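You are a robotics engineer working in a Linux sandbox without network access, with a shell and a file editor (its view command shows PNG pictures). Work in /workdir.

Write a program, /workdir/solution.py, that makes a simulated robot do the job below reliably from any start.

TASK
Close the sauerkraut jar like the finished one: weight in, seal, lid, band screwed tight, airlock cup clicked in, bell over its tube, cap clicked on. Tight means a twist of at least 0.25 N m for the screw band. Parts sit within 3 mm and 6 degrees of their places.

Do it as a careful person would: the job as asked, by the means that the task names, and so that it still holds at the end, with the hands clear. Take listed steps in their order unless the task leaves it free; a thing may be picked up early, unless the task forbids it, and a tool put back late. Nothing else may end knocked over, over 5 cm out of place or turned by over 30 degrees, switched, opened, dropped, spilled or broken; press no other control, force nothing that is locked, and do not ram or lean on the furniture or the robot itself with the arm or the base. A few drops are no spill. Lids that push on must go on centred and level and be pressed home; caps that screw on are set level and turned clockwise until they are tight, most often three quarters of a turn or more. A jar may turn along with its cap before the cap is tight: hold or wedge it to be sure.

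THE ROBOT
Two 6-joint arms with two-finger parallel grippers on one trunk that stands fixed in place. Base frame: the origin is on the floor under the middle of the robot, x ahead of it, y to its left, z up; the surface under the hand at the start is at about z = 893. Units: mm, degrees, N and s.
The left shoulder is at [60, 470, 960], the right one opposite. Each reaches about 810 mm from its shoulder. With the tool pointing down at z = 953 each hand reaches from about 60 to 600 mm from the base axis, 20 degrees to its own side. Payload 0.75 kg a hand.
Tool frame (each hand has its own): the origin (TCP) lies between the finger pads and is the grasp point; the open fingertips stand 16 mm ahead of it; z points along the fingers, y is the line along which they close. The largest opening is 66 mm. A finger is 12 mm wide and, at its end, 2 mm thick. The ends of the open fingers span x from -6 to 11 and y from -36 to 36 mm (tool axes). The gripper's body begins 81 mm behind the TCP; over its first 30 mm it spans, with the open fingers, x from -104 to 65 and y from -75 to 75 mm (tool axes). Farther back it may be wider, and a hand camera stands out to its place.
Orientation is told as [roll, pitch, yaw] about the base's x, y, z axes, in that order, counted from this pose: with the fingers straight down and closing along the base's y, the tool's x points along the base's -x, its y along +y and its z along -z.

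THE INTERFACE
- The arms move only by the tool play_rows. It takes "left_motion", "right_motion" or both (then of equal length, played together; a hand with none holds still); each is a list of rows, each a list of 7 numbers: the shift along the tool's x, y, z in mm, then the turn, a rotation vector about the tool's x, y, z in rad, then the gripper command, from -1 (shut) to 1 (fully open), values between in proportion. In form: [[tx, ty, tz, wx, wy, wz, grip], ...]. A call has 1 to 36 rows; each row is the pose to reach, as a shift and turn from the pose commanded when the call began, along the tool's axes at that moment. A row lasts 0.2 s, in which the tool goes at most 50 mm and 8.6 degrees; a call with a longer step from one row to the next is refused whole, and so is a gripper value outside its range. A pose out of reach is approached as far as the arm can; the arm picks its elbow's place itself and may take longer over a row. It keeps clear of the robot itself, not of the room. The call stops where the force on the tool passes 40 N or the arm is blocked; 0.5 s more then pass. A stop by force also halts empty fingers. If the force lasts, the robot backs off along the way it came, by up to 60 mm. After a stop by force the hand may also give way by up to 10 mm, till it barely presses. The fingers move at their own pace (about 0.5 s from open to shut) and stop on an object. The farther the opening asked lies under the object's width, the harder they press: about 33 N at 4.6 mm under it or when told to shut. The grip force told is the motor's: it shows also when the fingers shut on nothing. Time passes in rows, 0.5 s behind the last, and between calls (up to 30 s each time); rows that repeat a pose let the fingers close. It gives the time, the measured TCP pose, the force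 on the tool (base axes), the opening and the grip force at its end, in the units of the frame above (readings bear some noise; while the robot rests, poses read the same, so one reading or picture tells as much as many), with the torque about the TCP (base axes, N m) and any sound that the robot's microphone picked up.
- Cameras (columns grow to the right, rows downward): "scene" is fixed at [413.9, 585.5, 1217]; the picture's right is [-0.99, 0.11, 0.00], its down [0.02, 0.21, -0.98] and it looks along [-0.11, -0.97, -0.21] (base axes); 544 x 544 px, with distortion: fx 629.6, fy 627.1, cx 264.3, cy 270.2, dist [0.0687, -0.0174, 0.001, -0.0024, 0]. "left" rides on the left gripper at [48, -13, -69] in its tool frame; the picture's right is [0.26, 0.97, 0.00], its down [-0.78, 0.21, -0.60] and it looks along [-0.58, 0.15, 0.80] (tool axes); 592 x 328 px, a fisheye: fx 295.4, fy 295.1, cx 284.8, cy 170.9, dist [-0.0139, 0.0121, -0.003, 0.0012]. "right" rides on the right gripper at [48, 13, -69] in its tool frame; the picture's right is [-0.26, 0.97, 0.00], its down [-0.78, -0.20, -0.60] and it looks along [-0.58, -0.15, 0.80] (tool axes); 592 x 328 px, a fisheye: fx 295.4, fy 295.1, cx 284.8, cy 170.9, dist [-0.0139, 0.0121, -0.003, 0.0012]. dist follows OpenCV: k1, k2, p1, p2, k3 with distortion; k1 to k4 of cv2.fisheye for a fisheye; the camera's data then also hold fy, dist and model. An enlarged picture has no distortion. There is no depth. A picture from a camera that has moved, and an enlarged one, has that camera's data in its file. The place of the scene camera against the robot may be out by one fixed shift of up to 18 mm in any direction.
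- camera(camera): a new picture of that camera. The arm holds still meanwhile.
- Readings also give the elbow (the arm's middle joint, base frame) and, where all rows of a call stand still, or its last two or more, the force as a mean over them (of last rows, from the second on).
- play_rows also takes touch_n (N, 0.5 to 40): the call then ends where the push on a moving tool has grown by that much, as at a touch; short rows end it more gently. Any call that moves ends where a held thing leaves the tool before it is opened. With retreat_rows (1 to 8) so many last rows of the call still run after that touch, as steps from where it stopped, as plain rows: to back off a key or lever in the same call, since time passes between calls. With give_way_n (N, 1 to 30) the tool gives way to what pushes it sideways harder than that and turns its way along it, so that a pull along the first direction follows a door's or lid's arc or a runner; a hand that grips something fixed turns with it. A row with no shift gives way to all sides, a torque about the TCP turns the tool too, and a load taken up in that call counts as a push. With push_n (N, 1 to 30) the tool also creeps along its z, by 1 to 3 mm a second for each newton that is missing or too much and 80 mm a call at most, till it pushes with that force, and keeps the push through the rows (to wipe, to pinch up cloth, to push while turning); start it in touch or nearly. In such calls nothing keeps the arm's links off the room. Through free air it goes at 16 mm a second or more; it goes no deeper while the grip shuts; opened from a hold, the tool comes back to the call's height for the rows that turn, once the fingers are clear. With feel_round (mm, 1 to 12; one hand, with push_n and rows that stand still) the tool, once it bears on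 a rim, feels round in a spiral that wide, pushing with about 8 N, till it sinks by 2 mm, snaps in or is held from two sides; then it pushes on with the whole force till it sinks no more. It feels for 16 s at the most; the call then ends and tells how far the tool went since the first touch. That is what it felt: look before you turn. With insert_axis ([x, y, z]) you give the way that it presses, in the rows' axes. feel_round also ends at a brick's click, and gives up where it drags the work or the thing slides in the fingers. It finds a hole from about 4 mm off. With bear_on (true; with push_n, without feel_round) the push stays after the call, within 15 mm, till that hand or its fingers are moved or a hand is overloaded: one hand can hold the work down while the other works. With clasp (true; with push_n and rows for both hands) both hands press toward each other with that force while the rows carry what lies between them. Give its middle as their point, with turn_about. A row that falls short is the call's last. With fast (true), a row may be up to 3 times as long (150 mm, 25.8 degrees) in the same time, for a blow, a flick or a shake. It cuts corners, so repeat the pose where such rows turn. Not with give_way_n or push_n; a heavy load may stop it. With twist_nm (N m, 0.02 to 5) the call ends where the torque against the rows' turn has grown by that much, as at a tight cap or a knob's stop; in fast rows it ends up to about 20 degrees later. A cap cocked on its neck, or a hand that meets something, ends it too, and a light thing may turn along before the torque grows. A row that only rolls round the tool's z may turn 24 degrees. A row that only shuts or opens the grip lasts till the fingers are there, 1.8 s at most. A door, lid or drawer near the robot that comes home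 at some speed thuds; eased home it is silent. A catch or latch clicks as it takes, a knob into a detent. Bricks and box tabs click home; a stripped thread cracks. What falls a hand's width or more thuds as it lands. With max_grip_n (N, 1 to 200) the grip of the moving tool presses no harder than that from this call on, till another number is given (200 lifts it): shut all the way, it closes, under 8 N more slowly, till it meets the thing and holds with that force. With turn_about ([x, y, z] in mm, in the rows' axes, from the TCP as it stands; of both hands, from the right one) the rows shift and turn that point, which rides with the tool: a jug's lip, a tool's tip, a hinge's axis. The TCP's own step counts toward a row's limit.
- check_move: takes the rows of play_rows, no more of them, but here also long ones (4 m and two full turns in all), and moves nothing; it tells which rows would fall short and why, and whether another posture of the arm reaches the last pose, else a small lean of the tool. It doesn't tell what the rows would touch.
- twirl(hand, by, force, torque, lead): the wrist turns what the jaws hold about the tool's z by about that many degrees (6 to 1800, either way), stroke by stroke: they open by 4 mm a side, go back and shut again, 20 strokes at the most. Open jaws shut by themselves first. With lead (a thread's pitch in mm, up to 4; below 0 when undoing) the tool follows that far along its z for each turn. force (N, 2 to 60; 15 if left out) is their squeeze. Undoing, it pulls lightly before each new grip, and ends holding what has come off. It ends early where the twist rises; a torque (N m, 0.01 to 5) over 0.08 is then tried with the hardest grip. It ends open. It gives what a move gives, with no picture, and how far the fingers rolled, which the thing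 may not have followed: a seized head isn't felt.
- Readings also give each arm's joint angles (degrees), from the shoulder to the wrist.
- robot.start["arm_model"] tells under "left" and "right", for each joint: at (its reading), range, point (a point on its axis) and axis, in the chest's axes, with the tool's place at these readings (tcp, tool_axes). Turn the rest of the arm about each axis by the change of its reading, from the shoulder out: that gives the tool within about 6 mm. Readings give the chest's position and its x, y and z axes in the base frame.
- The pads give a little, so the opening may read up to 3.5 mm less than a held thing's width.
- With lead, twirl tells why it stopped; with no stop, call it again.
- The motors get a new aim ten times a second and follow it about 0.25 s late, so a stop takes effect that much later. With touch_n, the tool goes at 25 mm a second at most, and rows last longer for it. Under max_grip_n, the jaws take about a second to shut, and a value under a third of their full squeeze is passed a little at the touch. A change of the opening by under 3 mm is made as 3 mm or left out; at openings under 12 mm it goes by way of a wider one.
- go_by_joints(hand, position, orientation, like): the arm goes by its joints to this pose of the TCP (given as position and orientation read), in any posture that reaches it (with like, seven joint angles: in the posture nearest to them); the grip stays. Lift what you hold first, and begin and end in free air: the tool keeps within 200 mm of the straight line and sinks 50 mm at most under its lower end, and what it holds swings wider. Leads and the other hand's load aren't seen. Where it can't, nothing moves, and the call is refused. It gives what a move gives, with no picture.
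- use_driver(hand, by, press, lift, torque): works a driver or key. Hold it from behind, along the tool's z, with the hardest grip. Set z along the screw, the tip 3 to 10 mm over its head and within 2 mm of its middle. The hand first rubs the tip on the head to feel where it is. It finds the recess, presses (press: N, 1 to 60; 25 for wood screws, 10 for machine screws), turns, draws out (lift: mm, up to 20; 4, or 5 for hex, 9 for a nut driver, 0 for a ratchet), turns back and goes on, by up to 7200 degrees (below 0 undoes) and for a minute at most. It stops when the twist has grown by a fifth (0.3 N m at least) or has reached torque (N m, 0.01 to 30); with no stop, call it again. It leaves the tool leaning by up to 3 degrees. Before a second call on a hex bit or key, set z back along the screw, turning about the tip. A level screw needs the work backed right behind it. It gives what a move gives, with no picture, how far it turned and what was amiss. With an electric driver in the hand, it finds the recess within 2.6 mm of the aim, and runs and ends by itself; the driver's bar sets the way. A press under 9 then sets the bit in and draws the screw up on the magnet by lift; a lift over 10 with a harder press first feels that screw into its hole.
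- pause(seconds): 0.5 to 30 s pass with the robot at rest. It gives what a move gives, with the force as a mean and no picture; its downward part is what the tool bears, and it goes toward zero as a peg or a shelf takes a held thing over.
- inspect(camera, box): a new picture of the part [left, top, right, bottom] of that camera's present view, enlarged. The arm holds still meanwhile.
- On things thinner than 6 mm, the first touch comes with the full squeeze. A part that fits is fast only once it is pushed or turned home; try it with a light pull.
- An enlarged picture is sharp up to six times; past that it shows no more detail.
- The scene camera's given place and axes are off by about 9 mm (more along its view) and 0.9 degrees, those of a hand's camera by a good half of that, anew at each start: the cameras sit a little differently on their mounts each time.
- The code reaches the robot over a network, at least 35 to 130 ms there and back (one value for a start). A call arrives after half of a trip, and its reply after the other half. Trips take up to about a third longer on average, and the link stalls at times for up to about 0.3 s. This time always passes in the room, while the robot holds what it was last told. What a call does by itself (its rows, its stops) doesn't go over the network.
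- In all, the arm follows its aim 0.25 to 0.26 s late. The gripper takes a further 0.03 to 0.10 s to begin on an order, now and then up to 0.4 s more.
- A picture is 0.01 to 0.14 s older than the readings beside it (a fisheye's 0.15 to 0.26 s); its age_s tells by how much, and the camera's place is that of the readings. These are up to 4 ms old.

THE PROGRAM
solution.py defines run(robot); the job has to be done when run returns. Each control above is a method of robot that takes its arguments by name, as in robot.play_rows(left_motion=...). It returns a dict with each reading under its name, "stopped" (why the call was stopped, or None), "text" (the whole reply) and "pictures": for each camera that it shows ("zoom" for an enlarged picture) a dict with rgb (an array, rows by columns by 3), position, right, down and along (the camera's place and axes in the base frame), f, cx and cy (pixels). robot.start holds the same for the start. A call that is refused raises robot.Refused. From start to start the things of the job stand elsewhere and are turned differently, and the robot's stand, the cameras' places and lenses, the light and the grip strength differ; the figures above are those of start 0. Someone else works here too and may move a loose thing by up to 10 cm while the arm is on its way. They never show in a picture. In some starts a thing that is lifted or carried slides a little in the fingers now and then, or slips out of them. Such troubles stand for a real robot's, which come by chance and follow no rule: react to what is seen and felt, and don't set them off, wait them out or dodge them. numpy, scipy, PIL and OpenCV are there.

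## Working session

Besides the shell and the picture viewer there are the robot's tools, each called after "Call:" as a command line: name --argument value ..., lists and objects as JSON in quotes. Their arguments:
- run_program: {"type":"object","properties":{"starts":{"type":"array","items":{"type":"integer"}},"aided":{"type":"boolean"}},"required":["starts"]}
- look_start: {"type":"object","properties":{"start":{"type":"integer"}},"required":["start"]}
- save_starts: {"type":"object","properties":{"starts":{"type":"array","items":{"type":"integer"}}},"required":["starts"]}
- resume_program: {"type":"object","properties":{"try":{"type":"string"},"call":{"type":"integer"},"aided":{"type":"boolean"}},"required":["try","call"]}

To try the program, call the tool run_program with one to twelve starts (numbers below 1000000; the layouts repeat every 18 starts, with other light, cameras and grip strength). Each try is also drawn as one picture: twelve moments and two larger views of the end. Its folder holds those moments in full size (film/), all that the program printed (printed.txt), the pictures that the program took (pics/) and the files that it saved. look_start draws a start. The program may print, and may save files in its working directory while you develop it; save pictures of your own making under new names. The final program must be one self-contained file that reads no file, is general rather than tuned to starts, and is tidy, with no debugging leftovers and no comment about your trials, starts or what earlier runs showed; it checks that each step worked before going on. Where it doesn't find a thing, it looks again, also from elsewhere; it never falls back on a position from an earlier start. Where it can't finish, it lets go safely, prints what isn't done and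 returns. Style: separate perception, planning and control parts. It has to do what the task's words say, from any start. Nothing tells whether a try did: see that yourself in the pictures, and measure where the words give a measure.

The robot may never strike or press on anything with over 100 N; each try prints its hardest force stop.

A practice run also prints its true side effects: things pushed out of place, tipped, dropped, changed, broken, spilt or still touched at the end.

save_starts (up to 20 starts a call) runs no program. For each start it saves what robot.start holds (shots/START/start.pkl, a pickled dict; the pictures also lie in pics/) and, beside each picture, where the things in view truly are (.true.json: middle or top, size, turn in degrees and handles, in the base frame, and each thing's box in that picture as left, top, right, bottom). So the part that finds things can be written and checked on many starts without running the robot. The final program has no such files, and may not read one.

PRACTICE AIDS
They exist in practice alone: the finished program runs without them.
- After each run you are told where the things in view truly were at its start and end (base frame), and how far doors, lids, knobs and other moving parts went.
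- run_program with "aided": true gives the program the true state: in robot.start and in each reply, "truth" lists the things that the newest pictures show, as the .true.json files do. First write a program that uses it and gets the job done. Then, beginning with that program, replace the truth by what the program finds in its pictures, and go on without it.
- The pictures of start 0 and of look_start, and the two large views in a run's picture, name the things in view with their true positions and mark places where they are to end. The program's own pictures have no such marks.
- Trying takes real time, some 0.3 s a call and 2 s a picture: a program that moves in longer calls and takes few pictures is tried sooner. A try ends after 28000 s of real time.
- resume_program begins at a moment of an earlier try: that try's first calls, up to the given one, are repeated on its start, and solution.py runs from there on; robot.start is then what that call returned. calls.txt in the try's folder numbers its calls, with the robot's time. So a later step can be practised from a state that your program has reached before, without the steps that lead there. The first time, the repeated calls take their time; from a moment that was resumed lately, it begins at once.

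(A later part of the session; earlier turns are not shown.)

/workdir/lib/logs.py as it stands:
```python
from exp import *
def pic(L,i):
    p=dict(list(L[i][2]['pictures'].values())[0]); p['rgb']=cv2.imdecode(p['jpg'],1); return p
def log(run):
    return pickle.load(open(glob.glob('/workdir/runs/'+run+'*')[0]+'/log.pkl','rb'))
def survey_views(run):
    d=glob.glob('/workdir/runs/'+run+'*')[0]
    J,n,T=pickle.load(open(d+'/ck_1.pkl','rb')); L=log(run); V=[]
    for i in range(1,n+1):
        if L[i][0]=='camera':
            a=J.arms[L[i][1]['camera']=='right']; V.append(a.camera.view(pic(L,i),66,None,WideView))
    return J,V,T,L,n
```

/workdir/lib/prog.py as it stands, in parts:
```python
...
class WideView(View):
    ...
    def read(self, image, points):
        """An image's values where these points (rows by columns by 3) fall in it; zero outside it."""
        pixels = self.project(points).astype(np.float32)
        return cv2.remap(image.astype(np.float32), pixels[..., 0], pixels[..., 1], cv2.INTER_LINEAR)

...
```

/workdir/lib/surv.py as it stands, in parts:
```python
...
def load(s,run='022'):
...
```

```bash
cd /workdir && cat > t_bell2.py <<'E'
import sys,re; sys.path.insert(0,'/workdir/lib')
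from logs import *
for pre in sys.argv[1:]:
 for d in sorted(glob.glob('/workdir/runs/'+pre)):
    L=pickle.load(open(d+'/log.pkl','rb')); out=open(d+'/out.txt').read()
    m=list(re.finditer(r'\[(\d+)\] lowered bell (\S+) \[(.*?)\] (\S+)',out))[-1]; i=int(m.group(1))
    notes={}
    for l in out.splitlines():
        mm=re.match(r'\s*\[(\d+)\] (.*)',l)
        if mm and int(mm.group(1))>i and re.match(r'(lined|lowered|seat|press|click|hold|trouble|grasp)',mm.group(2),re.I): notes.setdefault(int(mm.group(1)),[]).append(mm.group(2)[:70])
    print('=====',d); J0=None
    for k in range(i+1,len(L)):
        e=L[k]
        T={NAMES.get(t['name']):t for t in (e[2].get('truth') or [])} if isinstance(e[2],dict) else {}
        if 'cup' in T and J0 is None: J0=np.array(T['cup']['centre'])
        s=''
        for n in ('jar','cup','bell','cap'):
            if n in T and J0 is not None:
                o=np.array(T[n]['centre'])-J0
                if np.hypot(*o[:2])<30: s+=' %s(%d,%d,%d t%d)'%(n,*o,T[n]['tilt'])
        if 'cap(' in s or k<i+3:
            a={q:v for q,v in e[1].items() if 'motion' not in q and q!='box'}
            print(k,e[0][:6],[q[0] for q in e[1] if 'motion' in q],a,s,notes.get(k,''))
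E
python3 t_bell2.py 040_start35 045_start47 045_start53 2>&1 | cut -c1-260
```

```text
===== /workdir/runs/040_start35
417 play_r ['r'] {}  jar(-1,0,-100 t0) cup(0,0,0 t0) bell(-1,-2,6 t0) 
418 play_r ['r'] {}  jar(-1,0,-100 t0) cup(0,0,0 t0) bell(-1,-2,6 t0) 
439 play_r ['l'] {}  jar(-1,0,-100 t0) cup(0,0,0 t0) bell(-1,-2,6 t0) cap(1,0,59 t0) 
440 inspec [] {'camera': 'left'}  jar(-1,0,-100 t0) cup(0,0,0 t0) bell(-1,-2,6 t0) cap(1,0,59 t0) 
441 play_r ['l'] {}  jar(-1,0,-100 t0) cup(0,0,0 t0) bell(-1,-2,6 t0) cap(1,-1,45 t0) 
442 inspec [] {'camera': 'left'}  jar(-1,0,-100 t0) cup(0,0,0 t0) bell(-1,-2,6 t0) cap(1,-1,45 t0) 
443 play_r ['l'] {}  jar(-1,0,-100 t0) cup(0,0,0 t0) bell(-1,-2,6 t0) cap(-5,5,43 t14) 
444 play_r ['l'] {}  jar(-1,0,-100 t0) cup(0,0,0 t0) bell(-1,-2,6 t0) cap(-5,5,40 t15) 
445 play_r ['l'] {}  jar(-1,0,-100 t0) cup(0,0,0 t0) bell(-1,-2,6 t0) cap(-4,4,41 t15) 
446 play_r ['l'] {}  jar(-1,0,-100 t0) cup(0,0,0 t0) bell(-1,-2,6 t0) cap(-4,5,41 t15) 
447 play_r ['l'] {}  jar(-1,0,-100 t0) cup(0,0,0 t0) bell(-1,-2,6 t0) cap(-4,5,41 t15) 
448 play_r ['l'] {}  jar(-1,0,-100 t0) cup(0,0,0 t0) bell(-1,-2,6 t0) cap(-5,4,41 t15) ['lined up cap [-0.96 -0.01  0.13]']
449 inspec [] {'camera': 'left'}  jar(-1,0,-100 t0) cup(0,0,0 t0) bell(-1,-2,6 t0) cap(-5,4,41 t15) 
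450 play_r ['l'] {}  jar(-1,0,-99 t0) cup(0,0,0 t0) bell(-1,-2,6 t0) cap(0,-1,30 t0) 
451 inspec [] {'camera': 'left'}  jar(-1,0,-99 t0) cup(0,0,0 t0) bell(-1,-2,6 t0) cap(0,-1,30 t0) ['lowered cap 186.8 [-0.07  0.93 -0.03] 0.19']
452 play_r ['l'] {}  jar(-1,0,-99 t0) cup(0,-1,0 t0) bell(-1,-3,6 t0) cap(0,-2,30 t1) 
453 play_r ['l'] {}  jar(-1,0,-100 t0) cup(0,0,0 t0) bell(-1,-3,6 t0) cap(0,-1,30 t0) 
454 play_r ['l'] {}  jar(-1,0,-100 t0) cup(0,0,0 t0) bell(-1,-3,6 t0) cap(0,-1,30 t0) 
455 play_r ['l'] {'max_grip_n': 200}  jar(-1,0,-100 t0) cup(0,0,0 t0) bell(-1,-3,6 t0) cap(0,-1,30 t0) 
456 inspec [] {'camera': 'left'}  jar(-1,0,-100 t0) cup(0,0,0 t0) bell(-1,-3,6 t0) cap(0,-1,30 t0) ['seat cap [-0.01  0.19  1.32] 0.42 0.95 0.7 150', 'pressing right 15.0']
457 play_r ['l'] {}  jar(-1,0,-100 t0) cup(0,0,0 t0) bell(-1,-3,6 t0) cap(0,-1,30 t0) 
458 play_r ['r'] {}  jar(-1,0,-100 t0) cup(0,0,0 t0) bell(-1,-3,6 t0) cap(0,-1,30 t0) 
459 inspec [] {'camera': 'right'}  jar(-1,0,-100 t0) cup(0,0,0 t0) bell(-1,-3,6 t0) cap(0,-1,30 t0) 
460 play_r ['r'] {}  jar(-1,0,-100 t0) cup(0,0,0 t0) bell(-1,-3,6 t0) cap(0,-1,30 t0) 
461 inspec [] {'camera': 'right'}  jar(-1,0,-100 t0) cup(0,0,0 t0) bell(-1,-3,6 t0) cap(0,-1,30 t0) 
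462 play_r ['r'] {'max_grip_n': 200}  jar(-3,2,-100 t0) cup(-3,2,0 t0) bell(-6,3,6 t0) cap(-3,1,30 t0) 
463 play_r ['r'] {}  jar(-3,2,-100 t0) cup(-3,2,0 t0) bell(-6,3,6 t0) cap(-3,1,30 t0) 
464 play_r ['r'] {}  jar(-3,2,-100 t0) cup(-3,2,0 t0) bell(-6,3,6 t0) cap(-3,1,30 t0) 
465 play_r ['r'] {}  jar(-3,2,-100 t0) cup(-3,2,0 t0) bell(-6,3,6 t0) cap(-3,1,30 t0) 
466 play_r ['r'] {}  jar(-3,2,-100 t0) cup(-3,2,0 t0) bell(-6,3,6 t0) cap(-3,1,30 t0) 
467 play_r ['r'] {}  jar(-3,2,-100 t0) cup(-3,2,0 t0) bell(-6,3,6 t0) cap(-3,1,30 t0) 
468 play_r ['r'] {}  jar(-3,2,-100 t0) cup(-3,1,0 t0) bell(-6,3,6 t0) cap(-3,2,30 t0) 
469 play_r ['r'] {}  jar(-3,2,-100 t0) cup(-3,2,0 t0) bell(-6,3,6 t0) cap(-3,1,30 t0) 
470 play_r ['r'] {}  jar(-3,2,-100 t0) cup(-3,1,0 t0) bell(-6,3,6 t0) cap(-3,1,30 t0) ['press cap 4 [-0.3  -1.8   0.15] [0.6, 0.5, 2.3] None']
471 play_r ['r'] {}  jar(-3,2,-100 t0) cup(-3,1,0 t0) bell(-6,3,6 t0) cap(-3,2,30 t0) ['press cap 8 [ 0.02 -1.37 -0.26] [0.7, 0.3, 6.7] None']
472 play_r ['r'] {}  jar(-3,2,-100 t0) cup(-3,1,0 t0) bell(-6,3,6 t0) cap(-4,1,30 t0) ['press cap 12 [-0.3  -1.69 -0.35] [1.7, 3.5, 13.9] None']
473 play_r ['r'] {}  jar(-3,2,-100 t0) cup(-3,1,0 t0) bell(-6,3,6 t0) cap(-3,2,29 t2) ['press cap 16 [ 0.1  -1.74 -0.93] [5.4, 5.5, 20.0] None']
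474 play_r ['r'] {}  jar(-3,2,-100 t0) cup(-3,1,0 t0) bell(-6,2,6 t0) cap(-3,1,29 t0) ['press cap 20 [ 0.3  -1.83 -1.43] [1.2, 0.4, 18.3] None']
475 play_r ['r'] {}  jar(-3,2,-100 t0) cup(-3,1,0 t0) bell(-6,3,6 t0) cap(-3,1,29 t0) 
476 play_r ['r'] {}  jar(-3,2,-100 t0) cup(-3,1,0 t0) bell(-6,3,6 t0) cap(-3,1,29 t0) 
477 play_r ['r'] {}  jar(-3,2,-100 t0) cup(-3,1,0 t0) bell(-6,3,6 t0) cap(-3,1,29 t0) 
478 play_r ['r'] {}  jar(-3,2,-100 t0) cup(-3,1,0 t0) bell(-6,3,6 t0) cap(-3,1,29 t0) 
===== /workdir/runs/045_start47
449 play_r ['l'] {}  jar(0,1,-100 t0) cup(0,0,0 t0) bell(1,0,6 t0) 
450 play_r ['l'] {}  jar(0,1,-100 t0) cup(0,0,0 t0) bell(1,0,6 t0) 
475 play_r ['l'] {}  jar(0,1,-100 t0) cup(0,0,0 t0) bell(1,0,6 t0) cap(2,0,55 t0) 
476 inspec [] {'camera': 'left'}  jar(0,1,-100 t0) cup(0,0,0 t0) bell(1,0,6 t0) cap(2,0,55 t0) 
477 play_r ['l'] {}  jar(0,1,-100 t0) cup(0,0,0 t0) bell(1,0,6 t0) cap(3,-1,47 t0) 
478 inspec [] {'camera': 'left'}  jar(0,1,-100 t0) cup(0,0,0 t0) bell(1,0,6 t0) cap(3,-1,47 t0) 
479 play_r ['l'] {}  jar(0,1,-100 t0) cup(0,0,0 t0) bell(1,0,6 t0) cap(5,-7,39 t14) 
480 play_r ['l'] {}  jar(0,1,-100 t0) cup(0,0,0 t0) bell(1,0,6 t0) cap(5,-7,40 t14) 
481 play_r ['l'] {}  jar(0,1,-100 t0) cup(0,0,0 t0) bell(1,0,6 t0) cap(6,-8,40 t14) 
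482 play_r ['l'] {}  jar(0,1,-100 t0) cup(0,0,0 t0) bell(1,0,6 t0) cap(5,-8,40 t14) 
483 play_r ['l'] {}  jar(0,1,-100 t0) cup(0,0,0 t0) bell(1,0,6 t0) cap(5,-8,41 t14) 
484 play_r ['l'] {}  jar(0,1,-100 t0) cup(0,0,0 t0) bell(1,0,6 t0) cap(5,-8,41 t14) ['lined up cap [-0.14 -0.46  0.83]']
485 inspec [] {'camera': 'left'}  jar(0,1,-100 t0) cup(0,0,0 t0) bell(1,0,6 t0) cap(5,-8,41 t14) 
486 play_r ['l'] {}  jar(0,1,-99 t0) cup(0,0,0 t0) bell(1,0,6 t0) cap(1,-2,34 t13) 
487 play_r ['l'] {}  jar(0,1,-99 t0) cup(0,0,0 t0) bell(1,0,6 t0) cap(0,-1,33 t11) 
488 play_r ['l'] {}  jar(0,0,-99 t0) cup(1,-1,0 t0) bell(2,-2,6 t0) cap(1,-2,30 t0) 
489 inspec [] {'camera': 'left'}  jar(0,0,-99 t0) cup(1,-1,0 t0) bell(2,-2,6 t0) cap(1,-2,30 t0) ['lowered cap 186.8 [ 0.12 -0.45 -0.38] 0.3']
490 play_r ['l'] {}  jar(0,-1,-99 t0) cup(1,-2,0 t0) bell(2,-2,6 t0) cap(1,-2,30 t0) 
491 play_r ['l'] {}  jar(0,0,-100 t0) cup(0,-1,0 t0) bell(2,-2,6 t0) cap(1,-1,30 t0) 
492 play_r ['l'] {}  jar(0,0,-100 t0) cup(0,-1,0 t0) bell(2,-2,6 t0) cap(1,-1,30 t0) 
493 play_r ['l'] {'max_grip_n': 200}  jar(0,0,-100 t0) cup(0,-1,0 t0) bell(2,-2,6 t0) cap(1,-1,30 t0) 
494 inspec [] {'camera': 'left'}  jar(0,0,-100 t0) cup(0,-1,0 t0) bell(2,-2,6 t0) cap(1,-1,30 t0) ['seat cap [0.11 0.15 1.69] 0.37 0.97 0.72 145', 'pressing left 15.0']
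495 play_r ['l'] {}  jar(0,0,-100 t0) cup(0,-1,0 t0) bell(2,-2,6 t0) cap(1,-1,30 t0) 
496 inspec [] {'camera': 'left'}  jar(0,0,-100 t0) cup(0,-1,0 t0) bell(2,-2,6 t0) cap(1,-1,30 t0) 
497 play_r ['l'] {}  jar(0,0,-100 t0) cup(0,-1,0 t0) bell(2,-2,6 t0) cap(1,-1,30 t0) 
498 inspec [] {'camera': 'left'}  jar(0,0,-100 t0) cup(0,-1,0 t0) bell(2,-2,6 t0) cap(1,-1,30 t0) 
499 play_r ['l'] {}  jar(0,0,-100 t0) cup(0,-1,0 t0) bell(2,-2,6 t0) cap(1,-1,30 t0) 
500 play_r ['l'] {}  jar(0,0,-100 t0) cup(0,-1,0 t0) bell(2,-2,6 t0) cap(1,-1,30 t0) 
501 play_r ['l'] {}  jar(0,0,-100 t0) cup(0,-1,0 t0) bell(2,-2,6 t0) cap(1,-1,30 t0) 
502 play_r ['l'] {}  jar(0,0,-100 t0) cup(0,-1,0 t0) bell(2,-2,6 t0) cap(1,-1,30 t0) 
503 play_r ['l'] {}  jar(0,0,-100 t0) cup(0,-1,0 t0) bell(2,-2,6 t0) cap(1,-1,30 t0) 
504 play_r ['l'] {'max_grip_n': 12}  jar(0,0,-100 t0) cup(0,-1,0 t0) bell(2,-2,6 t0) cap(1,-1,30 t0) 
505 play_r ['l'] {}  jar(0,0,-100 t0) cup(0,-1,0 t0) bell(2,-2,6 t0) cap(0,-1,30 t0) 
506 play_r ['l'] {}  jar(0,0,-99 t0) cup(0,-1,0 t0) bell(2,-2,6 t0) cap(0,-1,30 t0) ['press cap 4 [-0.5   0.03 -0.53] [0.1, -0.6, 3.1] None']
507 play_r ['l'] {}  jar(0,0,-99 t0) cup(0,-1,0 t0) bell(2,-2,6 t0) cap(-1,0,30 t0) ['press cap 8 [-1.24  0.73 -0.39] [1.0, 0.3, 5.3] None']
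508 play_r ['l'] {}  jar(0,0,-99 t0) cup(0,0,0 t0) bell(2,-2,6 t0) cap(-1,0,30 t0) ['press cap 12 [-1.61  1.29 -0.55] [1.3, -1.6, 10.3] None']
509 play_r ['l'] {}  jar(0,0,-99 t0) cup(0,0,0 t0) bell(2,-2,6 t0) cap(0,0,29 t0) ['press cap 16 [-1.11  1.14 -1.73] [-2.4, 3.0, 10.2] None']
510 play_r ['l'] {}  jar(0,0,-100 t0) cup(0,-1,0 t0) bell(3,-3,6 t0) cap(0,-1,29 t0) 
511 play_r ['l'] {}  jar(0,0,-100 t0) cup(0,-1,0 t0) bell(3,-3,6 t0) cap(0,-1,29 t0) 
512 play_r ['l'] {'max_grip_n': 200}  jar(0,0,-100 t0) cup(0,-1,0 t0) bell(3,-3,6 t0) cap(0,-1,29 t0) 
513 play_r ['l'] {}  jar(0,0,-100 t0) cup(0,-1,0 t0) bell(3,-3,6 t0) cap(0,-1,29 t0) 
===== /workdir/runs/045_start53
466 play_r ['r'] {}  jar(1,1,-100 t0) cup(0,0,0 t0) bell(1,0,6 t0) 
467 play_r ['r'] {}  jar(1,1,-100 t0) cup(0,0,0 t0) bell(1,0,6 t0) 
487 play_r ['l'] {}  jar(1,1,-100 t0) cup(0,0,0 t0) bell(1,0,6 t0) cap(5,1,56 t0) 
488 inspec [] {'camera': 'left'}  jar(1,1,-100 t0) cup(0,0,0 t0) bell(1,0,6 t0) cap(5,1,56 t0) 
489 play_r ['l'] {}  jar(1,1,-100 t0) cup(0,0,0 t0) bell(1,0,6 t0) cap(4,-3,43 t0) 
490 inspec [] {'camera': 'left'}  jar(1,1,-100 t0) cup(0,0,0 t0) bell(1,0,6 t0) cap(4,-3,43 t0) 
491 play_r ['l'] {}  jar(1,1,-100 t0) cup(0,0,0 t0) bell(1,0,6 t0) cap(-1,4,42 t14) 
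492 play_r ['l'] {}  jar(1,1,-100 t0) cup(0,0,0 t0) bell(1,0,6 t0) cap(1,5,41 t15) 
493 play_r ['l'] {}  jar(1,1,-100 t0) cup(0,0,0 t0) bell(1,0,6 t0) cap(-1,5,38 t14) 
494 play_r ['l'] {}  jar(1,1,-100 t0) cup(0,0,0 t0) bell(1,0,6 t0) cap(-1,3,39 t15) 
495 play_r ['l'] {}  jar(1,1,-100 t0) cup(0,0,0 t0) bell(1,0,6 t0) cap(-1,4,38 t15) 
496 play_r ['l'] {}  jar(1,1,-100 t0) cup(0,0,0 t0) bell(1,0,6 t0) cap(-1,4,39 t15) ['lined up cap [ 0.01 -0.06 -0.71]']
497 inspec [] {'camera': 'left'}  jar(1,1,-100 t0) cup(0,0,0 t0) bell(1,0,6 t0) cap(-1,4,39 t15) 
498 play_r ['l'] {}  jar(2,0,-99 t0) cup(1,-1,0 t1) bell(2,-2,6 t1) cap(2,-2,30 t1) 
499 play_r ['l'] {}  jar(2,0,-99 t1) cup(2,-2,0 t1) bell(3,-3,6 t1) cap(3,-3,30 t1) 
500 inspec [] {'camera': 'left'}  jar(2,0,-99 t1) cup(2,-2,0 t1) bell(3,-3,6 t1) cap(3,-3,30 t1) ['lowered cap 186.8 [-0.14 -0.39  1.24] 1.09']
501 play_r ['l'] {}  jar(2,0,-99 t1) cup(2,-2,0 t1) bell(3,-2,6 t1) cap(3,-2,30 t1) 
502 play_r ['l'] {}  jar(1,0,-100 t0) cup(1,-1,0 t0) bell(-2,1,6 t0) cap(1,-1,30 t0) 
503 play_r ['l'] {}  jar(1,0,-100 t0) cup(1,-1,0 t0) bell(-2,1,6 t0) cap(1,-1,30 t0) 
504 play_r ['l'] {'max_grip_n': 200}  jar(1,0,-100 t0) cup(1,-1,0 t0) bell(-2,1,6 t0) cap(1,-1,30 t0) 
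505 inspec [] {'camera': 'left'}  jar(1,0,-100 t0) cup(1,-1,0 t0) bell(-2,1,6 t0) cap(1,-1,30 t0) ['seat cap [-0.41  0.05  1.87] 0.7 1.0 0.75 150', 'pressing right 15.0']
506 play_r ['l'] {}  jar(1,0,-100 t0) cup(1,-1,0 t0) bell(-2,1,6 t0) cap(1,-1,30 t0) 
507 play_r ['r'] {}  jar(1,0,-100 t0) cup(1,-1,0 t0) bell(-2,1,6 t0) cap(1,-1,30 t0) 
508 inspec [] {'camera': 'right'}  jar(1,0,-100 t0) cup(1,-1,0 t0) bell(-2,1,6 t0) cap(1,-1,30 t0) 
509 play_r ['r'] {}  jar(1,0,-100 t0) cup(1,-1,0 t0) bell(-2,1,6 t0) cap(1,-1,30 t0) 
510 inspec [] {'camera': 'right'}  jar(1,0,-100 t0) cup(1,-1,0 t0) bell(-2,1,6 t0) cap(1,-1,30 t0) 
511 play_r ['r'] {}  jar(1,0,-100 t0) cup(1,-1,0 t0) bell(-2,1,6 t0) cap(1,-1,30 t0) 
512 play_r ['r'] {}  jar(1,0,-100 t0) cup(1,-1,0 t0) bell(-2,1,6 t0) cap(1,-1,30 t0) 
513 play_r ['r'] {}  jar(1,0,-100 t0) cup(1,-1,0 t0) bell(-2,1,6 t0) cap(1,-1,30 t0) 
514 play_r ['r'] {}  jar(1,0,-100 t0) cup(1,-1,0 t0) bell(-2,1,6 t0) cap(1,-1,30 t0) 
515 play_r ['r'] {}  jar(1,0,-100 t0) cup(1,-1,0 t0) bell(-2,1,6 t0) cap(1,-1,30 t0) 
516 play_r ['r'] {'max_grip_n': 12}  jar(1,0,-100 t0) cup(1,-1,0 t0) bell(-2,1,6 t0) cap(1,-1,30 t0) 
517 play_r ['r'] {}  jar(1,0,-100 t0) cup(1,-1,0 t0) bell(-2,1,6 t0) cap(1,-1,30 t0) 
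518 play_r ['r'] {}  jar(1,0,-100 t0) cup(1,-1,0 t0) bell(-2,1,6 t0) cap(1,-1,30 t0) ['press cap 4 [-0.45  0.19 -0.36] [3.1, 3.9, 3.6] None']
519 play_r ['r'] {}  jar(1,0,-99 t0) cup(0,-1,0 t0) bell(-2,1,6 t0) cap(0,-1,30 t0) ['press cap 8 [-1.29 -0.46 -0.74] [-2.6, -4.7, 1.0] None']
520 play_r ['r'] {}  jar(1,0,-99 t0) cup(0,-1,0 t0) bell(-2,1,6 t0) cap(0,-2,30 t0) ['press cap 12 [-1.59 -0.7  -0.82] [-2.8, -2.3, 4.7] None']
521 play_r ['r'] {}  jar(1,0,-99 t0) cup(0,-2,0 t1) bell(-3,0,6 t1) cap(-1,-2,30 t1) ['press cap 16 [-1.96 -1.53 -0.9 ] [-2.4, -2.6, 10.2] None']
522 play_r ['r'] {}  jar(1,0,-99 t0) cup(0,-2,0 t0) bell(-3,0,6 t0) cap(-1,-2,30 t1) ['press cap 20 [-1.76 -1.43 -1.  ] [1.7, 2.0, 17.0] None']
523 play_r ['r'] {}  jar(1,0,-99 t0) cup(0,-1,0 t0) bell(-3,0,6 t0) cap(0,-2,29 t1) ['press cap 24 [-1.28 -0.96 -2.09] [0.8, -0.1, 19.7] None']
524 play_r ['r'] {}  jar(1,0,-100 t0) cup(0,-1,0 t0) bell(-2,1,6 t1) cap(0,-1,29 t0) 
525 play_r ['r'] {}  jar(1,0,-100 t0) cup(0,-1,0 t0) bell(-2,1,6 t0) cap(0,-1,29 t0) 
526 play_r ['r'] {'max_grip_n': 200}  jar(1,0,-100 t0) cup(0,-1,0 t0) bell(-2,1,6 t0) cap(0,-1,29 t0) 
527 play_r ['r'] {}  jar(1,0,-100 t0) cup(0,-1,0 t0) bell(-2,1,6 t0) cap(0,-1,29 t0) 
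```

```bash
cd /workdir && sed -n 420,760p src/f_task.py
```

```text
                    scene.add_to_jar(name, max((fit.base - jar.base)[2], SEATS[name]))
                return
            best = max(best, fit, key=lambda entry: entry.score)
        scene.take_from_jar(name)
        if best.good(0.55):
            self.bodies[name] = Body(SHAPES[name], best.base, best.axis)
        else:
            self.lose(name, self.bodies["jar"])
        raise Trouble("the %s does not lie in its place" % name)

    # ------------------------------------------------------------ screwing

    def bring_jar_near(self, worth=np.inf):
        """If need be, carry the jar low over the table to where one hand can hold it and the other stand upright over it."""
        self.search("jar")
        move = plan_jar_move(self.space, self.arms, worth)
        if move:
            arm, axes, goal, height = move
            trace("moving jar", arm.hand, angle_between(axes[:, 2], -UP), goal.apply(PAD) - self.bodies["jar"].point(NECK_HEIGHT), height)
            with self.holding_jar(arm, axes) as jar:
                self.carry_jar(arm, jar, goal, height)
            self.aim(arm, "jar", 8)

    @contextlib.contextmanager
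    def holding_jar(self, arm, axes):
        """For a while, hold the jar by its neck; gives the jar as the arm saw it."""
        self.take_over(arm)
        self.travel(arm, stand_off(holding_pose(self.bodies["jar"], axes)))
        jar = self.aim(arm, "jar", 8)
        pose = holding_pose(jar, axes)
        try:
            arm.settle(stand_off(pose), PAD, tolerance=2.0, tries=2)
            self.slide(arm, pose, speed=8)
            arm.settle(pose, PAD, tolerance=1.0)
            arm.grip(0, max_grip_n=NECK_HOLD.squeeze)
            trace("neck", arm.width, arm.reading("finger_force"), arm.pose.apply(PAD) - pose.apply(PAD))
            if abs(arm.width - NECK_HOLD.width + 1) > 3.5:
                raise Trouble("the fingers did not get hold of the jar")
            yield jar
        finally:
            self.let_go(arm, FULL_OPENING)

    def carry_jar(self, arm, jar, goal, height):
        """Lift the held jar a little, carry it, and leave it standing in the fingers."""
        start, arm.burden = arm.pose, self.JAR_WEIGHT
        self.lose("jar", jar)
        try:
            self.slide(arm, start.shifted(height * UP), speed=4)
            arm.settle(start.shifted(height * UP), PAD, tolerance=4.0, tries=3)
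            self.slide(arm, goal.shifted(height * UP), speed=12)
            self.slide(arm, goal, speed=3)
        finally:
            arm.burden = 0.0
            arm.slide(arm.pose.shifted((start.p - arm.pose.p)[2] * UP), speed=3)
        self.bodies["jar"] = at_rest(jar.carried(arm.pose @ start.inverse()), self.scene.table)

    def screw_on(self):
        """Set the band on. Then one hand holds the jar by its neck while the other turns the band."""
        if self.screwed < 90:
            self.put_on("band")
        self.bring_jar_near()
        plans = plan_screwing(self.space, self.arms)
        if not plans:
            raise Trouble("there is no place to screw the band on")
        _, turner, holder, axes = plans[0]
        trace("screwing", plans[0][0], turner.hand, angle_between(axes[:, 2], -UP))
        with self.holding_jar(holder, axes):
            with self.space.supposing(holder=cylinder(holder.pose.p, 110, 90, 300, -axes[:, 2])):
                self.travel(turner, turning_pose(turner.kinematics, self.bodies["jar"], RESTS["band"] + 35))
            self.turn_band(turner)
        self.scene.add_to_jar("band", SEATS["band"])

    def turn_band(self, arm):
        """From above the band: take it and turn it, stroke by stroke, till it is tight."""
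        jar = self.aim(arm, "jar", 10)
        self.slide(arm, turning_pose(arm.kinematics, jar, RESTS["band"] + 22), speed=8)
        jar = self.aim(arm, "jar")
        pose, axis = turning_pose(arm.kinematics, jar, self.scene.fitted["band"]), np.array([0, 0, 16.0])
        arm.settle(pose.shifted(20 * UP), axis, tolerance=0.5)
        try:
            self.slide(arm, pose, speed=5)
            if arm.settle(pose, axis) > 4:
                raise Trouble("the fingers did not get down round the band")
            self.tighten(arm)
        finally:
            self.scene.add_to_jar("band", max(RESTS["band"] - self.PITCH * self.screwed / 360, SEATS["band"]))
            arm.grip(FULL_OPENING, max_grip_n=200)
            arm.slide(arm.pose.shifted(35 * UP), speed=8)
            self.park(arm)

    def tighten(self, arm):
        """Turn till the twist holds against a second, slow try."""
        stroke, resisted, limit = 0.0, False, self.screwed + 1100
        arm.grip(0, max_grip_n=30)
        while self.screwed < limit:
            if stroke > 2 * ROLL_LIMIT - 24:
                arm.grip(FULL_OPENING, max_grip_n=200)
                arm.roll(-stroke, 20)
                arm.grip(0, max_grip_n=30)
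                stroke = 0.0
            if abs(arm.width - STANDING_HOLDS["band"].width + 1.5) > 3:
                raise Trouble("the fingers did not get hold of the band")
            before = arm.angles[5]
            stopped = arm.roll(*((24, 2) if resisted else (min(2 * ROLL_LIMIT - stroke, 160), 6)), self.PITCH, twist_nm=self.TIGHT)
            gained = (before - arm.angles[5]) * arm.side
            self.screwed, stroke = self.screwed + gained, stroke + gained
            trace("turned", self.screwed, gained, stopped, arm.width, arm.reading("wrist_torque"), arm.pose.p)
            if stopped and resisted and gained < 10:
                break
            resisted = bool(stopped)
        if self.screwed < 200:
            arm.roll(-stroke - 10, 6, self.PITCH)
        if not 200 <= self.screwed < limit:
            self.screwed = 0.0
            raise Trouble("the band does not follow its thread")

    # ------------------------------------------------------------ pressing

    def press(self, name, limit):
        """Press on a part with the fingertips, with up to this force (N), or till it snaps.

        Returns the arm and the jar as that saw it."""
        plans = plan_pressing(self.space, self.arms)
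        if not plans:
            raise Trouble("there is no way to press on the %s" % name)
        (_, arm, axes), jar, (height, opening) = plans[0], self.bodies["jar"], PRESSES[name]
        trace("pressing", arm.hand, angle_between(axes[:, 2], -UP))
        tip, snaps = lowest_tip(axes), self.link.snaps
        self.take_over(arm)
        self.travel(arm, pressing_pose(axes, jar.point(jar.height + 22)))
        jar = self.aim(arm, "jar", 8)
        self.slide(arm, pressing_pose(axes, jar.point(jar.height + 7)), speed=8)
        jar = self.aim(arm, "jar", before=jar)
        over, touch = (pressing_pose(axes, jar.point(z)) for z in (jar.height + 7, self.scene.fitted[name] + height))
        arm.settle(over, tip, tolerance=0.5)
        arm.grip(opening, max_grip_n=12)
        if arm.width > opening + 10:
            self.let_go(arm, FULL_OPENING)
            raise Trouble("the fingers did not shut over the %s" % name)
        self.slide(arm, touch, speed=3)
        arm.settle(touch, tip, tolerance=1.0, tries=2)
        rest, stopped = arm.command, None
        for force in range(4, limit + 1, 4):
            stopped = arm.bear(rest, -force * UP, tip)
            drift = arm.pose.apply(tip) - touch.apply(tip)
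            trace("press", name, force, drift, arm.reading("contact_force"), stopped)
            if stopped or self.link.snaps > snaps or np.hypot(*drift[:2]) > 6.5:
                break
        if not stopped:
            arm.bear(rest, 0 * UP, tip)
        self.slide(arm, over.shifted(16 * UP), speed=6)
        arm.grip(FULL_OPENING, max_grip_n=200)
        return arm, jar


def run(robot):
    job = Job(robot)
    undone = job.work()
    job.clear_away()
    print("Not done: " + ", ".join(undone) if undone else "The jar is closed.")
```

```bash
cd /workdir && cat > t_bell3.py <<'E'
import sys,re; sys.path.insert(0,'/workdir/lib')
from logs import *
def tr(e): return {NAMES.get(t['name']):t for t in (e[2].get('truth') or [])} if isinstance(e[2],dict) else {}
for pre in sys.argv[1:]:
 for d in sorted(glob.glob('/workdir/runs/'+pre+'*')):
    try: L=pickle.load(open(d+'/log.pkl','rb')); out=open(d+'/out.txt').read()
    except Exception: continue
    if 'restore gap' in out: continue
    g=lambda pat:[int(m.group(1)) for m in re.finditer(r'\[(\d+)\] '+pat,out)]
    a,b,c,p=g('lined up cap'),g('lowered cap'),g('seat cap'),g('press cap')
    if not (a and b and c and p): continue
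    def off(k):
        while k>0:
            T=tr(L[min(k,len(L)-1)])
            if 'bell' in T and 'cup' in T: break
            k-=1
        o=np.array(T['bell']['centre'])-T['cup']['centre']
        return '(%2d,%2d t%d)'%(o[0],o[1],T['bell']['tilt'])
    def top(k,k0):
        T,T0=tr(L[k]),tr(L[k0])
        try: o=np.array(T['cup']['centre'])-T0['cup']['centre']; return '[%2d,%2d]'%tuple(o[:2])
        except KeyError: return '[ ?, ?]'
    cc=[x for x in c if x>b[-1]][0]
    print(d[-11:],'n',len(b),len(g('pressing')),'before',off(a[0]),'hooked',off(b[-1]+1),top(b[-1]+1,cc),'released',off(cc),'touch',off([x for x in p if x>cc][0]),'pressed',off(p[-1]),top(p[-1],min(p[-1]+3,len(L)-1)),'unloaded',off(p[-1]+1),top(p[-1]+1,min(p[-1]+3,len(L)-1)),'end',off(len(L)))
E
python3 t_bell3.py 038 04
```

```text
038_start10 n 1 3 before ( 0, 1 t0) hooked (-1, 1 t0) [ 0, 0] released (-1, 1 t0) touch (-1, 2 t0) pressed (-1, 2 t1) [-1, 1] unloaded (-1, 1 t1) [ 0, 0] end (-1, 1 t0)
/038_start3 n 1 3 before ( 1, 1 t0) hooked ( 1, 0 t1) [ 2,-2] released ( 1, 1 t0) touch ( 2, 1 t0) pressed ( 2, 1 t1) [-1, 1] unloaded ( 2, 1 t1) [ 0, 0] end ( 2, 1 t0)
/038_start8 n 1 3 before ( 0, 3 t0) hooked ( 0, 3 t1) [ 3,-2] released ( 0, 2 t0) touch ( 0, 2 t0) pressed ( 0, 2 t0) [ 0, 0] unloaded ( 0, 2 t0) [ 0, 0] end ( 0, 2 t0)
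/038_start9 n 1 3 before ( 0,-1 t0) hooked ( 0,-1 t0) [ 1, 0] released ( 0, 0 t0) touch ( 0,-1 t0) pressed ( 1,-1 t1) [-2, 1] unloaded ( 0,-1 t0) [ 0, 0] end ( 0,-1 t0)
040_start20 n 2 3 before (-1, 0 t0) hooked ( 0, 1 t2) [ 3,-5] released (-1, 0 t0) touch (-1, 0 t0) pressed (-1, 0 t1) [-2, 1] unloaded (-1, 0 t1) [ 0, 0] end (-1, 0 t0)
040_start29 n 1 3 before ( 1, 1 t0) hooked ( 0, 0 t1) [ 3,-2] released (-2, 2 t0) touch (-1, 0 t0) pressed (-1, 0 t1) [-1, 2] unloaded ( 0, 0 t3) [ 0, 0] end (-1, 0 t0)
040_start35 n 1 3 before (-1,-2 t0) hooked (-1,-2 t0) [ 0,-1] released (-1,-3 t0) touch (-3, 2 t0) pressed (-3, 1 t0) [ 0, 0] unloaded (-3, 2 t0) [ 0, 0] end (-3, 2 t0)
044_start30 n 1 3 before ( 0,-1 t0) hooked (-1,-1 t1) [ 1, 1] released (-2,-1 t0) touch (-2,-1 t0) pressed (-2,-1 t0) [-1, 1] unloaded (-2,-1 t0) [ 0, 0] end (-2,-1 t0)
044_start31 n 1 3 before ( 1, 0 t0) hooked ( 0, 0 t0) [ 1,-1] released ( 1, 0 t0) touch ( 1, 0 t0) pressed ( 1, 0 t1) [-1, 1] unloaded ( 1, 0 t0) [ 0, 0] end ( 1, 0 t0)
044_start32 n 1 3 before ( 0,-1 t0) hooked ( 0,-1 t1) [ 0, 2] released ( 0, 0 t1) touch ( 1, 0 t1) pressed ( 1,-1 t1) [ 0, 1] unloaded ( 1, 0 t1) [ 0, 0] end ( 1, 0 t1)
044_start33 n 1 3 before (-1, 1 t0) hooked (-1, 2 t0) [ 0, 0] released (-1, 2 t0) touch (-1, 1 t0) pressed ( 0, 2 t0) [-1, 0] unloaded (-1, 2 t0) [ 0, 0] end (-1, 2 t0)
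044_start34 n 1 4 before (-1, 0 t0) hooked (-1, 0 t1) [ 1, 1] released ( 0, 1 t1) touch ( 0, 1 t1) pressed ( 0, 1 t1) [ 0, 0] unloaded ( 0, 1 t1) [ 0, 0] end ( 0, 1 t1)
044_start78 n 1 3 before ( 1, 1 t0) hooked ( 1, 1 t0) [ 0, 0] released ( 1, 1 t0) touch ( 1, 1 t0) pressed ( 1, 1 t0) [ 0,-1] unloaded ( 2, 1 t3) [ 0, 0] end ( 2, 1 t0)
045_start40 n 1 3 before ( 0,-1 t0) hooked (-1, 0 t0) [ 1,-1] released ( 0,-1 t0) touch ( 0,-1 t0) pressed ( 1,-1 t1) [-1, 1] unloaded ( 1,-2 t2) [ 0, 0] end ( 1,-2 t0)
045_start43 n 1 3 before (-1, 1 t0) hooked (-1, 0 t0) [ 1, 0] released (-1, 1 t0) touch (-1, 1 t0) pressed (-1, 1 t1) [-1, 1] unloaded (-1, 1 t0) [ 0, 0] end (-1, 1 t0)
045_start47 n 1 3 before ( 1, 0 t0) hooked ( 1, 0 t0) [ 1,-1] released ( 2,-1 t0) touch ( 2,-1 t0) pressed ( 2,-2 t0) [ 0, 1] unloaded ( 3,-2 t0) [ 0, 0] end ( 3,-2 t0)
045_start51 n 1 3 before (-1,-1 t0) hooked (-1,-1 t0) [ 0, 1] released (-2, 0 t0) touch (-2, 0 t0) pressed (-2,-1 t0) [-1, 0] unloaded (-2, 0 t0) [ 0, 0] end (-2, 0 t0)
045_start53 n 1 4 before ( 1, 0 t0) hooked ( 1, 0 t1) [ 1,-1] released (-3, 2 t0) touch (-3, 2 t0) pressed (-3, 1 t0) [ 0, 0] unloaded (-2, 2 t1) [ 0, 0] end (-2, 2 t0)
045_start56 n 2 4 before (-1,-1 t0) hooked (-1,-1 t2) [ 2,-3] released (-2, 1 t6) touch (-2, 1 t6) pressed (-2, 1 t7) [-2, 2] unloaded (-2, 2 t6) [ 0, 0] end (-2, 2 t6)
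046_start36 n 2 3 before ( 1, 1 t0) hooked ( 1, 0 t1) [ 4, 1] released ( 3, 1 t0) touch ( 3, 1 t0) pressed ( 2, 0 t0) [ 0, 0] unloaded ( 3, 1 t0) [ 0, 0] end ( 3, 1 t0)
046_start41 n 1 3 before ( 0, 1 t0) hooked ( 0, 1 t1) [ 1, 2] released ( 0, 2 t0) touch ( 0, 2 t0) pressed ( 0, 2 t0) [-1, 1] unloaded ( 0, 2 t0) [ 0, 0] end ( 0, 2 t0)
046_start42 n 1 3 before ( 0,-1 t0) hooked ( 0,-1 t0) [ 0, 0] released ( 0,-1 t0) touch ( 0,-1 t0) pressed ( 0,-2 t0) [ 0, 0] unloaded ( 0,-1 t0) [ 0, 0] end ( 0,-1 t0)
046_start52 n 1 3 before ( 1, 0 t0) hooked ( 0, 0 t0) [ 1, 1] released ( 1, 0 t0) touch ( 0, 0 t0) pressed ( 0, 0 t1) [-1,-1] unloaded ( 1, 0 t1) [ 0, 0] end ( 1, 0 t0)
046_start53 n 1 3 before ( 0, 0 t0) hooked ( 0, 0 t1) [ 1, 1] released ( 0, 0 t0) touch ( 0, 0 t0) pressed ( 0, 0 t0) [ 0, 0] unloaded ( 0, 0 t0) [ 0, 0] end ( 0, 0 t0)
```

```bash
cd /workdir && sed -n 1,260p src/e_control.py
```

```text
# ================================================================ control

class Trouble(Exception):
    """A step did not go as planned."""


class Slack:
    """How far each joint stays behind its command: a sag, plus friction against its last motion."""
    FRICTION = np.array([0.2, 0.65, 0.5, 0.25, 0.33, 0.25])

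    def __init__(self):
        self.state = np.c_[np.zeros(6), self.FRICTION]
        self.cov = np.array([np.diag([0.4, 0.3 * f]) ** 2 for f in self.FRICTION])

    def doubt(self, degrees):
        self.cov[:, 0, 0] += degrees ** 2

    def learn(self, lag, ways, moved):
        """Take in the lag after a move; only joints that slid tell anything."""
        for i in np.flatnonzero(ways * moved > 0.12):
            rate = np.array([1.0, ways[i]])
            gain = self.cov[i] @ rate / (rate @ self.cov[i] @ rate + 0.11 ** 2)
            self.state[i] += gain * (lag[i] - rate @ self.state[i])
            self.cov[i] -= np.outer(gain, rate @ self.cov[i])
        self.state[:, 1] = np.clip(self.state[:, 1], 0.3 * self.FRICTION, 2 * self.FRICTION)

    def lead(self, ways):
        return self.state[:, 0] + ways * self.state[:, 1]


class Link:
    """The robot's controls, with a count of the snaps that its microphone has heard."""

    def __init__(self, robot):
        self.robot, self.start, self.snaps = robot, robot.start, 0

    def call(self, control, **arguments):
        try:
            reply = getattr(self.robot, control)(**arguments)
        except self.robot.Refused as refusal:
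            raise Trouble("the robot refused a call: %s" % refusal) from refusal
        self.snaps += any(line.startswith("heard") and ("snap" in line or "click" in line) for line in reply["text"].splitlines())
        return reply


class Arm:
    """Moves one arm in true (calibrated) coordinates."""
    ROWS = 36
    STIFFNESS = np.array([43.0, 255.0, 230.0, 40.0, 55.0, 10.0])  # N m per radian

    def __init__(self, link, hand):
        self.link, self.hand, self.reply = link, hand, link.start
        self.kinematics = Kinematics(link.start, hand)
        self.camera = Camera(link.start, hand, self.kinematics)
        self.command, self.slack, self.adrift = read_pose(link.start, hand), Slack(), False
        self.opening, self.load, self.held, self.grasp = FULL_OPENING, None, None, None
        self.side, self.burden = 1 if hand == "left" else -1, 0.0

    def reading(self, name):
        return self.reply[f"{self.hand}_{name}"]

    @property
    def angles(self):
        return self.kinematics.solve(read_pose(self.reply, self.hand))[0] + self.camera.offsets

    @property
    def pose(self):
        return self.kinematics.pose(self.angles)

    @property
    def width(self):
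        return self.reading("grip_width")

    def send(self, poses, **options):
        """Play poses of the robot's own reckoning as rows. Returns why it stopped, or None."""
        grip = float(np.clip(2 * self.opening / FULL_OPENING - 1, -1, 1))
        for first in range(0, len(poses), self.ROWS):
            part, back = poses[first:first + self.ROWS], self.command.inverse()
            rows = [[*step.p.tolist(), *turn_of(step.R).tolist(), grip] for step in (back @ pose for pose in part)]
            self.reply = self.link.call("play_rows", **{self.hand + "_motion": rows}, **options)
            self.command = part[-1]
            if self.reply["stopped"]:
                # The robot's aim is now somewhere near the place it has got to; the next free move tells where.
                self.command, self.adrift = read_pose(self.reply, self.hand), True
                return self.reply["stopped"]
        return None

    def follow(self, path, urge=0.0, free=False):
        """Go through a list of joint angles, leading each joint by its slack. Returns why it stopped, or None.

        A path is free if it ends with hand and load touching nothing."""
        start = last = self.angles
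        ways, turned_at, aims = np.zeros(6), start.copy(), []
        offsets = self.camera.offsets - self.wind_up(self.burden * UP, PAD)
        for angles in path:
            new = np.where(np.abs(angles - last) > 0.03, np.sign(angles - last), ways)
            turned_at = np.where(new != ways, last, turned_at)
            last = np.where(np.abs(angles - last) > 0.03, angles, last)
            ways = new
            aims.append(angles - offsets + self.slack.lead(ways) + urge)
        lead = self.slack.lead(ways) + urge
        aims += [aims[-1], aims[-1], path[-1] - offsets + self.slack.lead(0.3 * ways)]
        poses = [self.command]
        for aim in aims:
            poses += steps(poses[-1], self.kinematics.pose(aim), 45, 8)
        stopped = self.send(poses[1:])
        self.slack.doubt(min(0.3, 0.02 + 0.01 * np.abs(self.angles - start).max()))
        distance, angle = self.pose.gap(self.kinematics.pose(path[-1]))
        if not stopped and (distance > 25 or angle > 10):
            self.command, self.adrift = read_pose(self.reply, self.hand), True
            return "off its course"
        if self.adrift and not stopped and (free or not self.load and self.opening > self.width - 1):
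            self.command = self.kinematics.pose(self.angles - offsets + self.slack.lead(0.3 * ways))
            self.adrift = False
        elif not stopped and not self.adrift:
            self.slack.learn(path[-1] + lead - self.angles, ways, self.angles - turned_at)
        return stopped

    def slide(self, *goals, speed):
        """Go straight to each of these poses, by at most speed mm a row."""
        poses = [self.pose]
        for goal in goals:
            poses += steps(poses[-1], goal, speed, min(6, 0.6 * speed))
        return self.follow([self.kinematics.solve(pose)[0] for pose in poses[1:]])

    def settle(self, goal, point=FINGERTIPS, tolerance=0.7, tries=5, height=1.0):
        """Nudge the joints till a point of the tool is where the goal has it. Returns the miss (mm).

        A miss in height counts by the given share. A joint that sticks is urged on harder each time."""
        weights, urge = np.array([1, 1, height, 0.5, 0.5, 0.5]), np.zeros(6)
        for attempt in range(tries + 1):
            pose, before = self.pose, self.angles
            miss = weights * np.r_[goal.apply(point) - pose.apply(point), np.degrees(turn_of(goal.R @ pose.R.T))]
            if attempt == tries or np.linalg.norm(miss[:3]) < tolerance and np.linalg.norm(miss[3:]) < 0.75:
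                return float(np.linalg.norm(miss[:3]))
            change = joint_nudge(weights[:, None] * self.kinematics.rates(before, point), miss)
            urge *= urge * change > 0
            self.follow([before + change], urge)
            trace("nudge", *np.r_[change, urge, self.angles - before])
            stuck = (self.angles - before) * np.sign(change) < 0.06
            urge = np.clip(stuck * (urge + np.clip(change, -0.35, 0.35)), -0.7, 0.7)

    def wind_up(self, force, point):
        """How far (degrees) the joints' springs have to be wound up for a point of the tool to bear with a force."""
        torques = np.degrees(self.kinematics.rates(self.angles, point)[:3].T @ force) / 1000
        return np.degrees(torques / self.STIFFNESS)

    def bear(self, rest, force, point, rows=4):
        """From a command at rest, have a point of the tool bear with a force."""
        start, goal = self.kinematics.solve(self.command)[0], self.kinematics.solve(rest)[0] + self.wind_up(force, point)
        rows = max(rows, int(np.abs(goal - start).max() / 3))
        return self.send([self.kinematics.pose(start + (goal - start) * k / rows) for k in range(1, rows + 1)])

    def roll(self, degrees, step, lead=0.0, **options):
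        """Turn the tool about itself, clockwise as seen from behind, and follow a thread with this lead (mm)."""
        turns = np.linspace(0, degrees, int(np.ceil(abs(degrees) / step)) + 1)[1:]
        return self.send([self.command @ Pose((0, 0, lead * by / 360), spin(UP, by)) for by in turns], **options)

    def grip(self, opening, **options):
        self.opening = opening
        self.send([self.command] * 2, **options)

    def look(self, points):
        """An enlarged picture of the space round these points."""
        picture = self.link.call("inspect", camera=self.hand, box=self.camera.box(self.pose, points))["pictures"]["zoom"]
        return self.camera.view(picture, self.width, self.load)

    def look_at(self, body, margin):
        return self.look(body.middle() + (body.hull() - body.middle()) * (1.1 + margin / body.radius))

    def look_round(self):
        """The camera's whole picture."""
        picture = self.link.call("camera", camera=self.hand)["pictures"][self.hand]
        view = self.camera.view(picture, self.width, self.load, WideView)
        cast = view.cast()
        if cast is not None:
            self.camera.casts.append(cast)
            view.white = self.camera.white()
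        return view


def steps(start, goal, shift, angle):
    """Evenly spaced poses from one pose to another, the first left out."""
    distance, turned = start.gap(goal)
    count = int(max(1, np.ceil(distance / shift), np.ceil(turned / angle)))
    return [start.toward(goal, k / count) for k in range(1, count + 1)]


def joint_nudge(rates, miss):
    """Small joint changes that take out a miss, by as few joints as will do: each one that moves adds its own error."""
    best = (miss @ miss, np.zeros(6))
    for code in range(1, 64):
        used = [i for i in range(6) if code >> i & 1]
        change = np.zeros(6)
        change[used] = np.linalg.solve(rates[:, used].T @ rates[:, used] + 0.05 * np.eye(len(used)), rates[:, used].T @ miss)
        cost = np.sum((rates @ change - miss) ** 2) + 0.08 ** 2 * np.sum(rates[:, used] ** 2)
        if cost < best[0]:
            best = (cost, change)
    return best[1]
```

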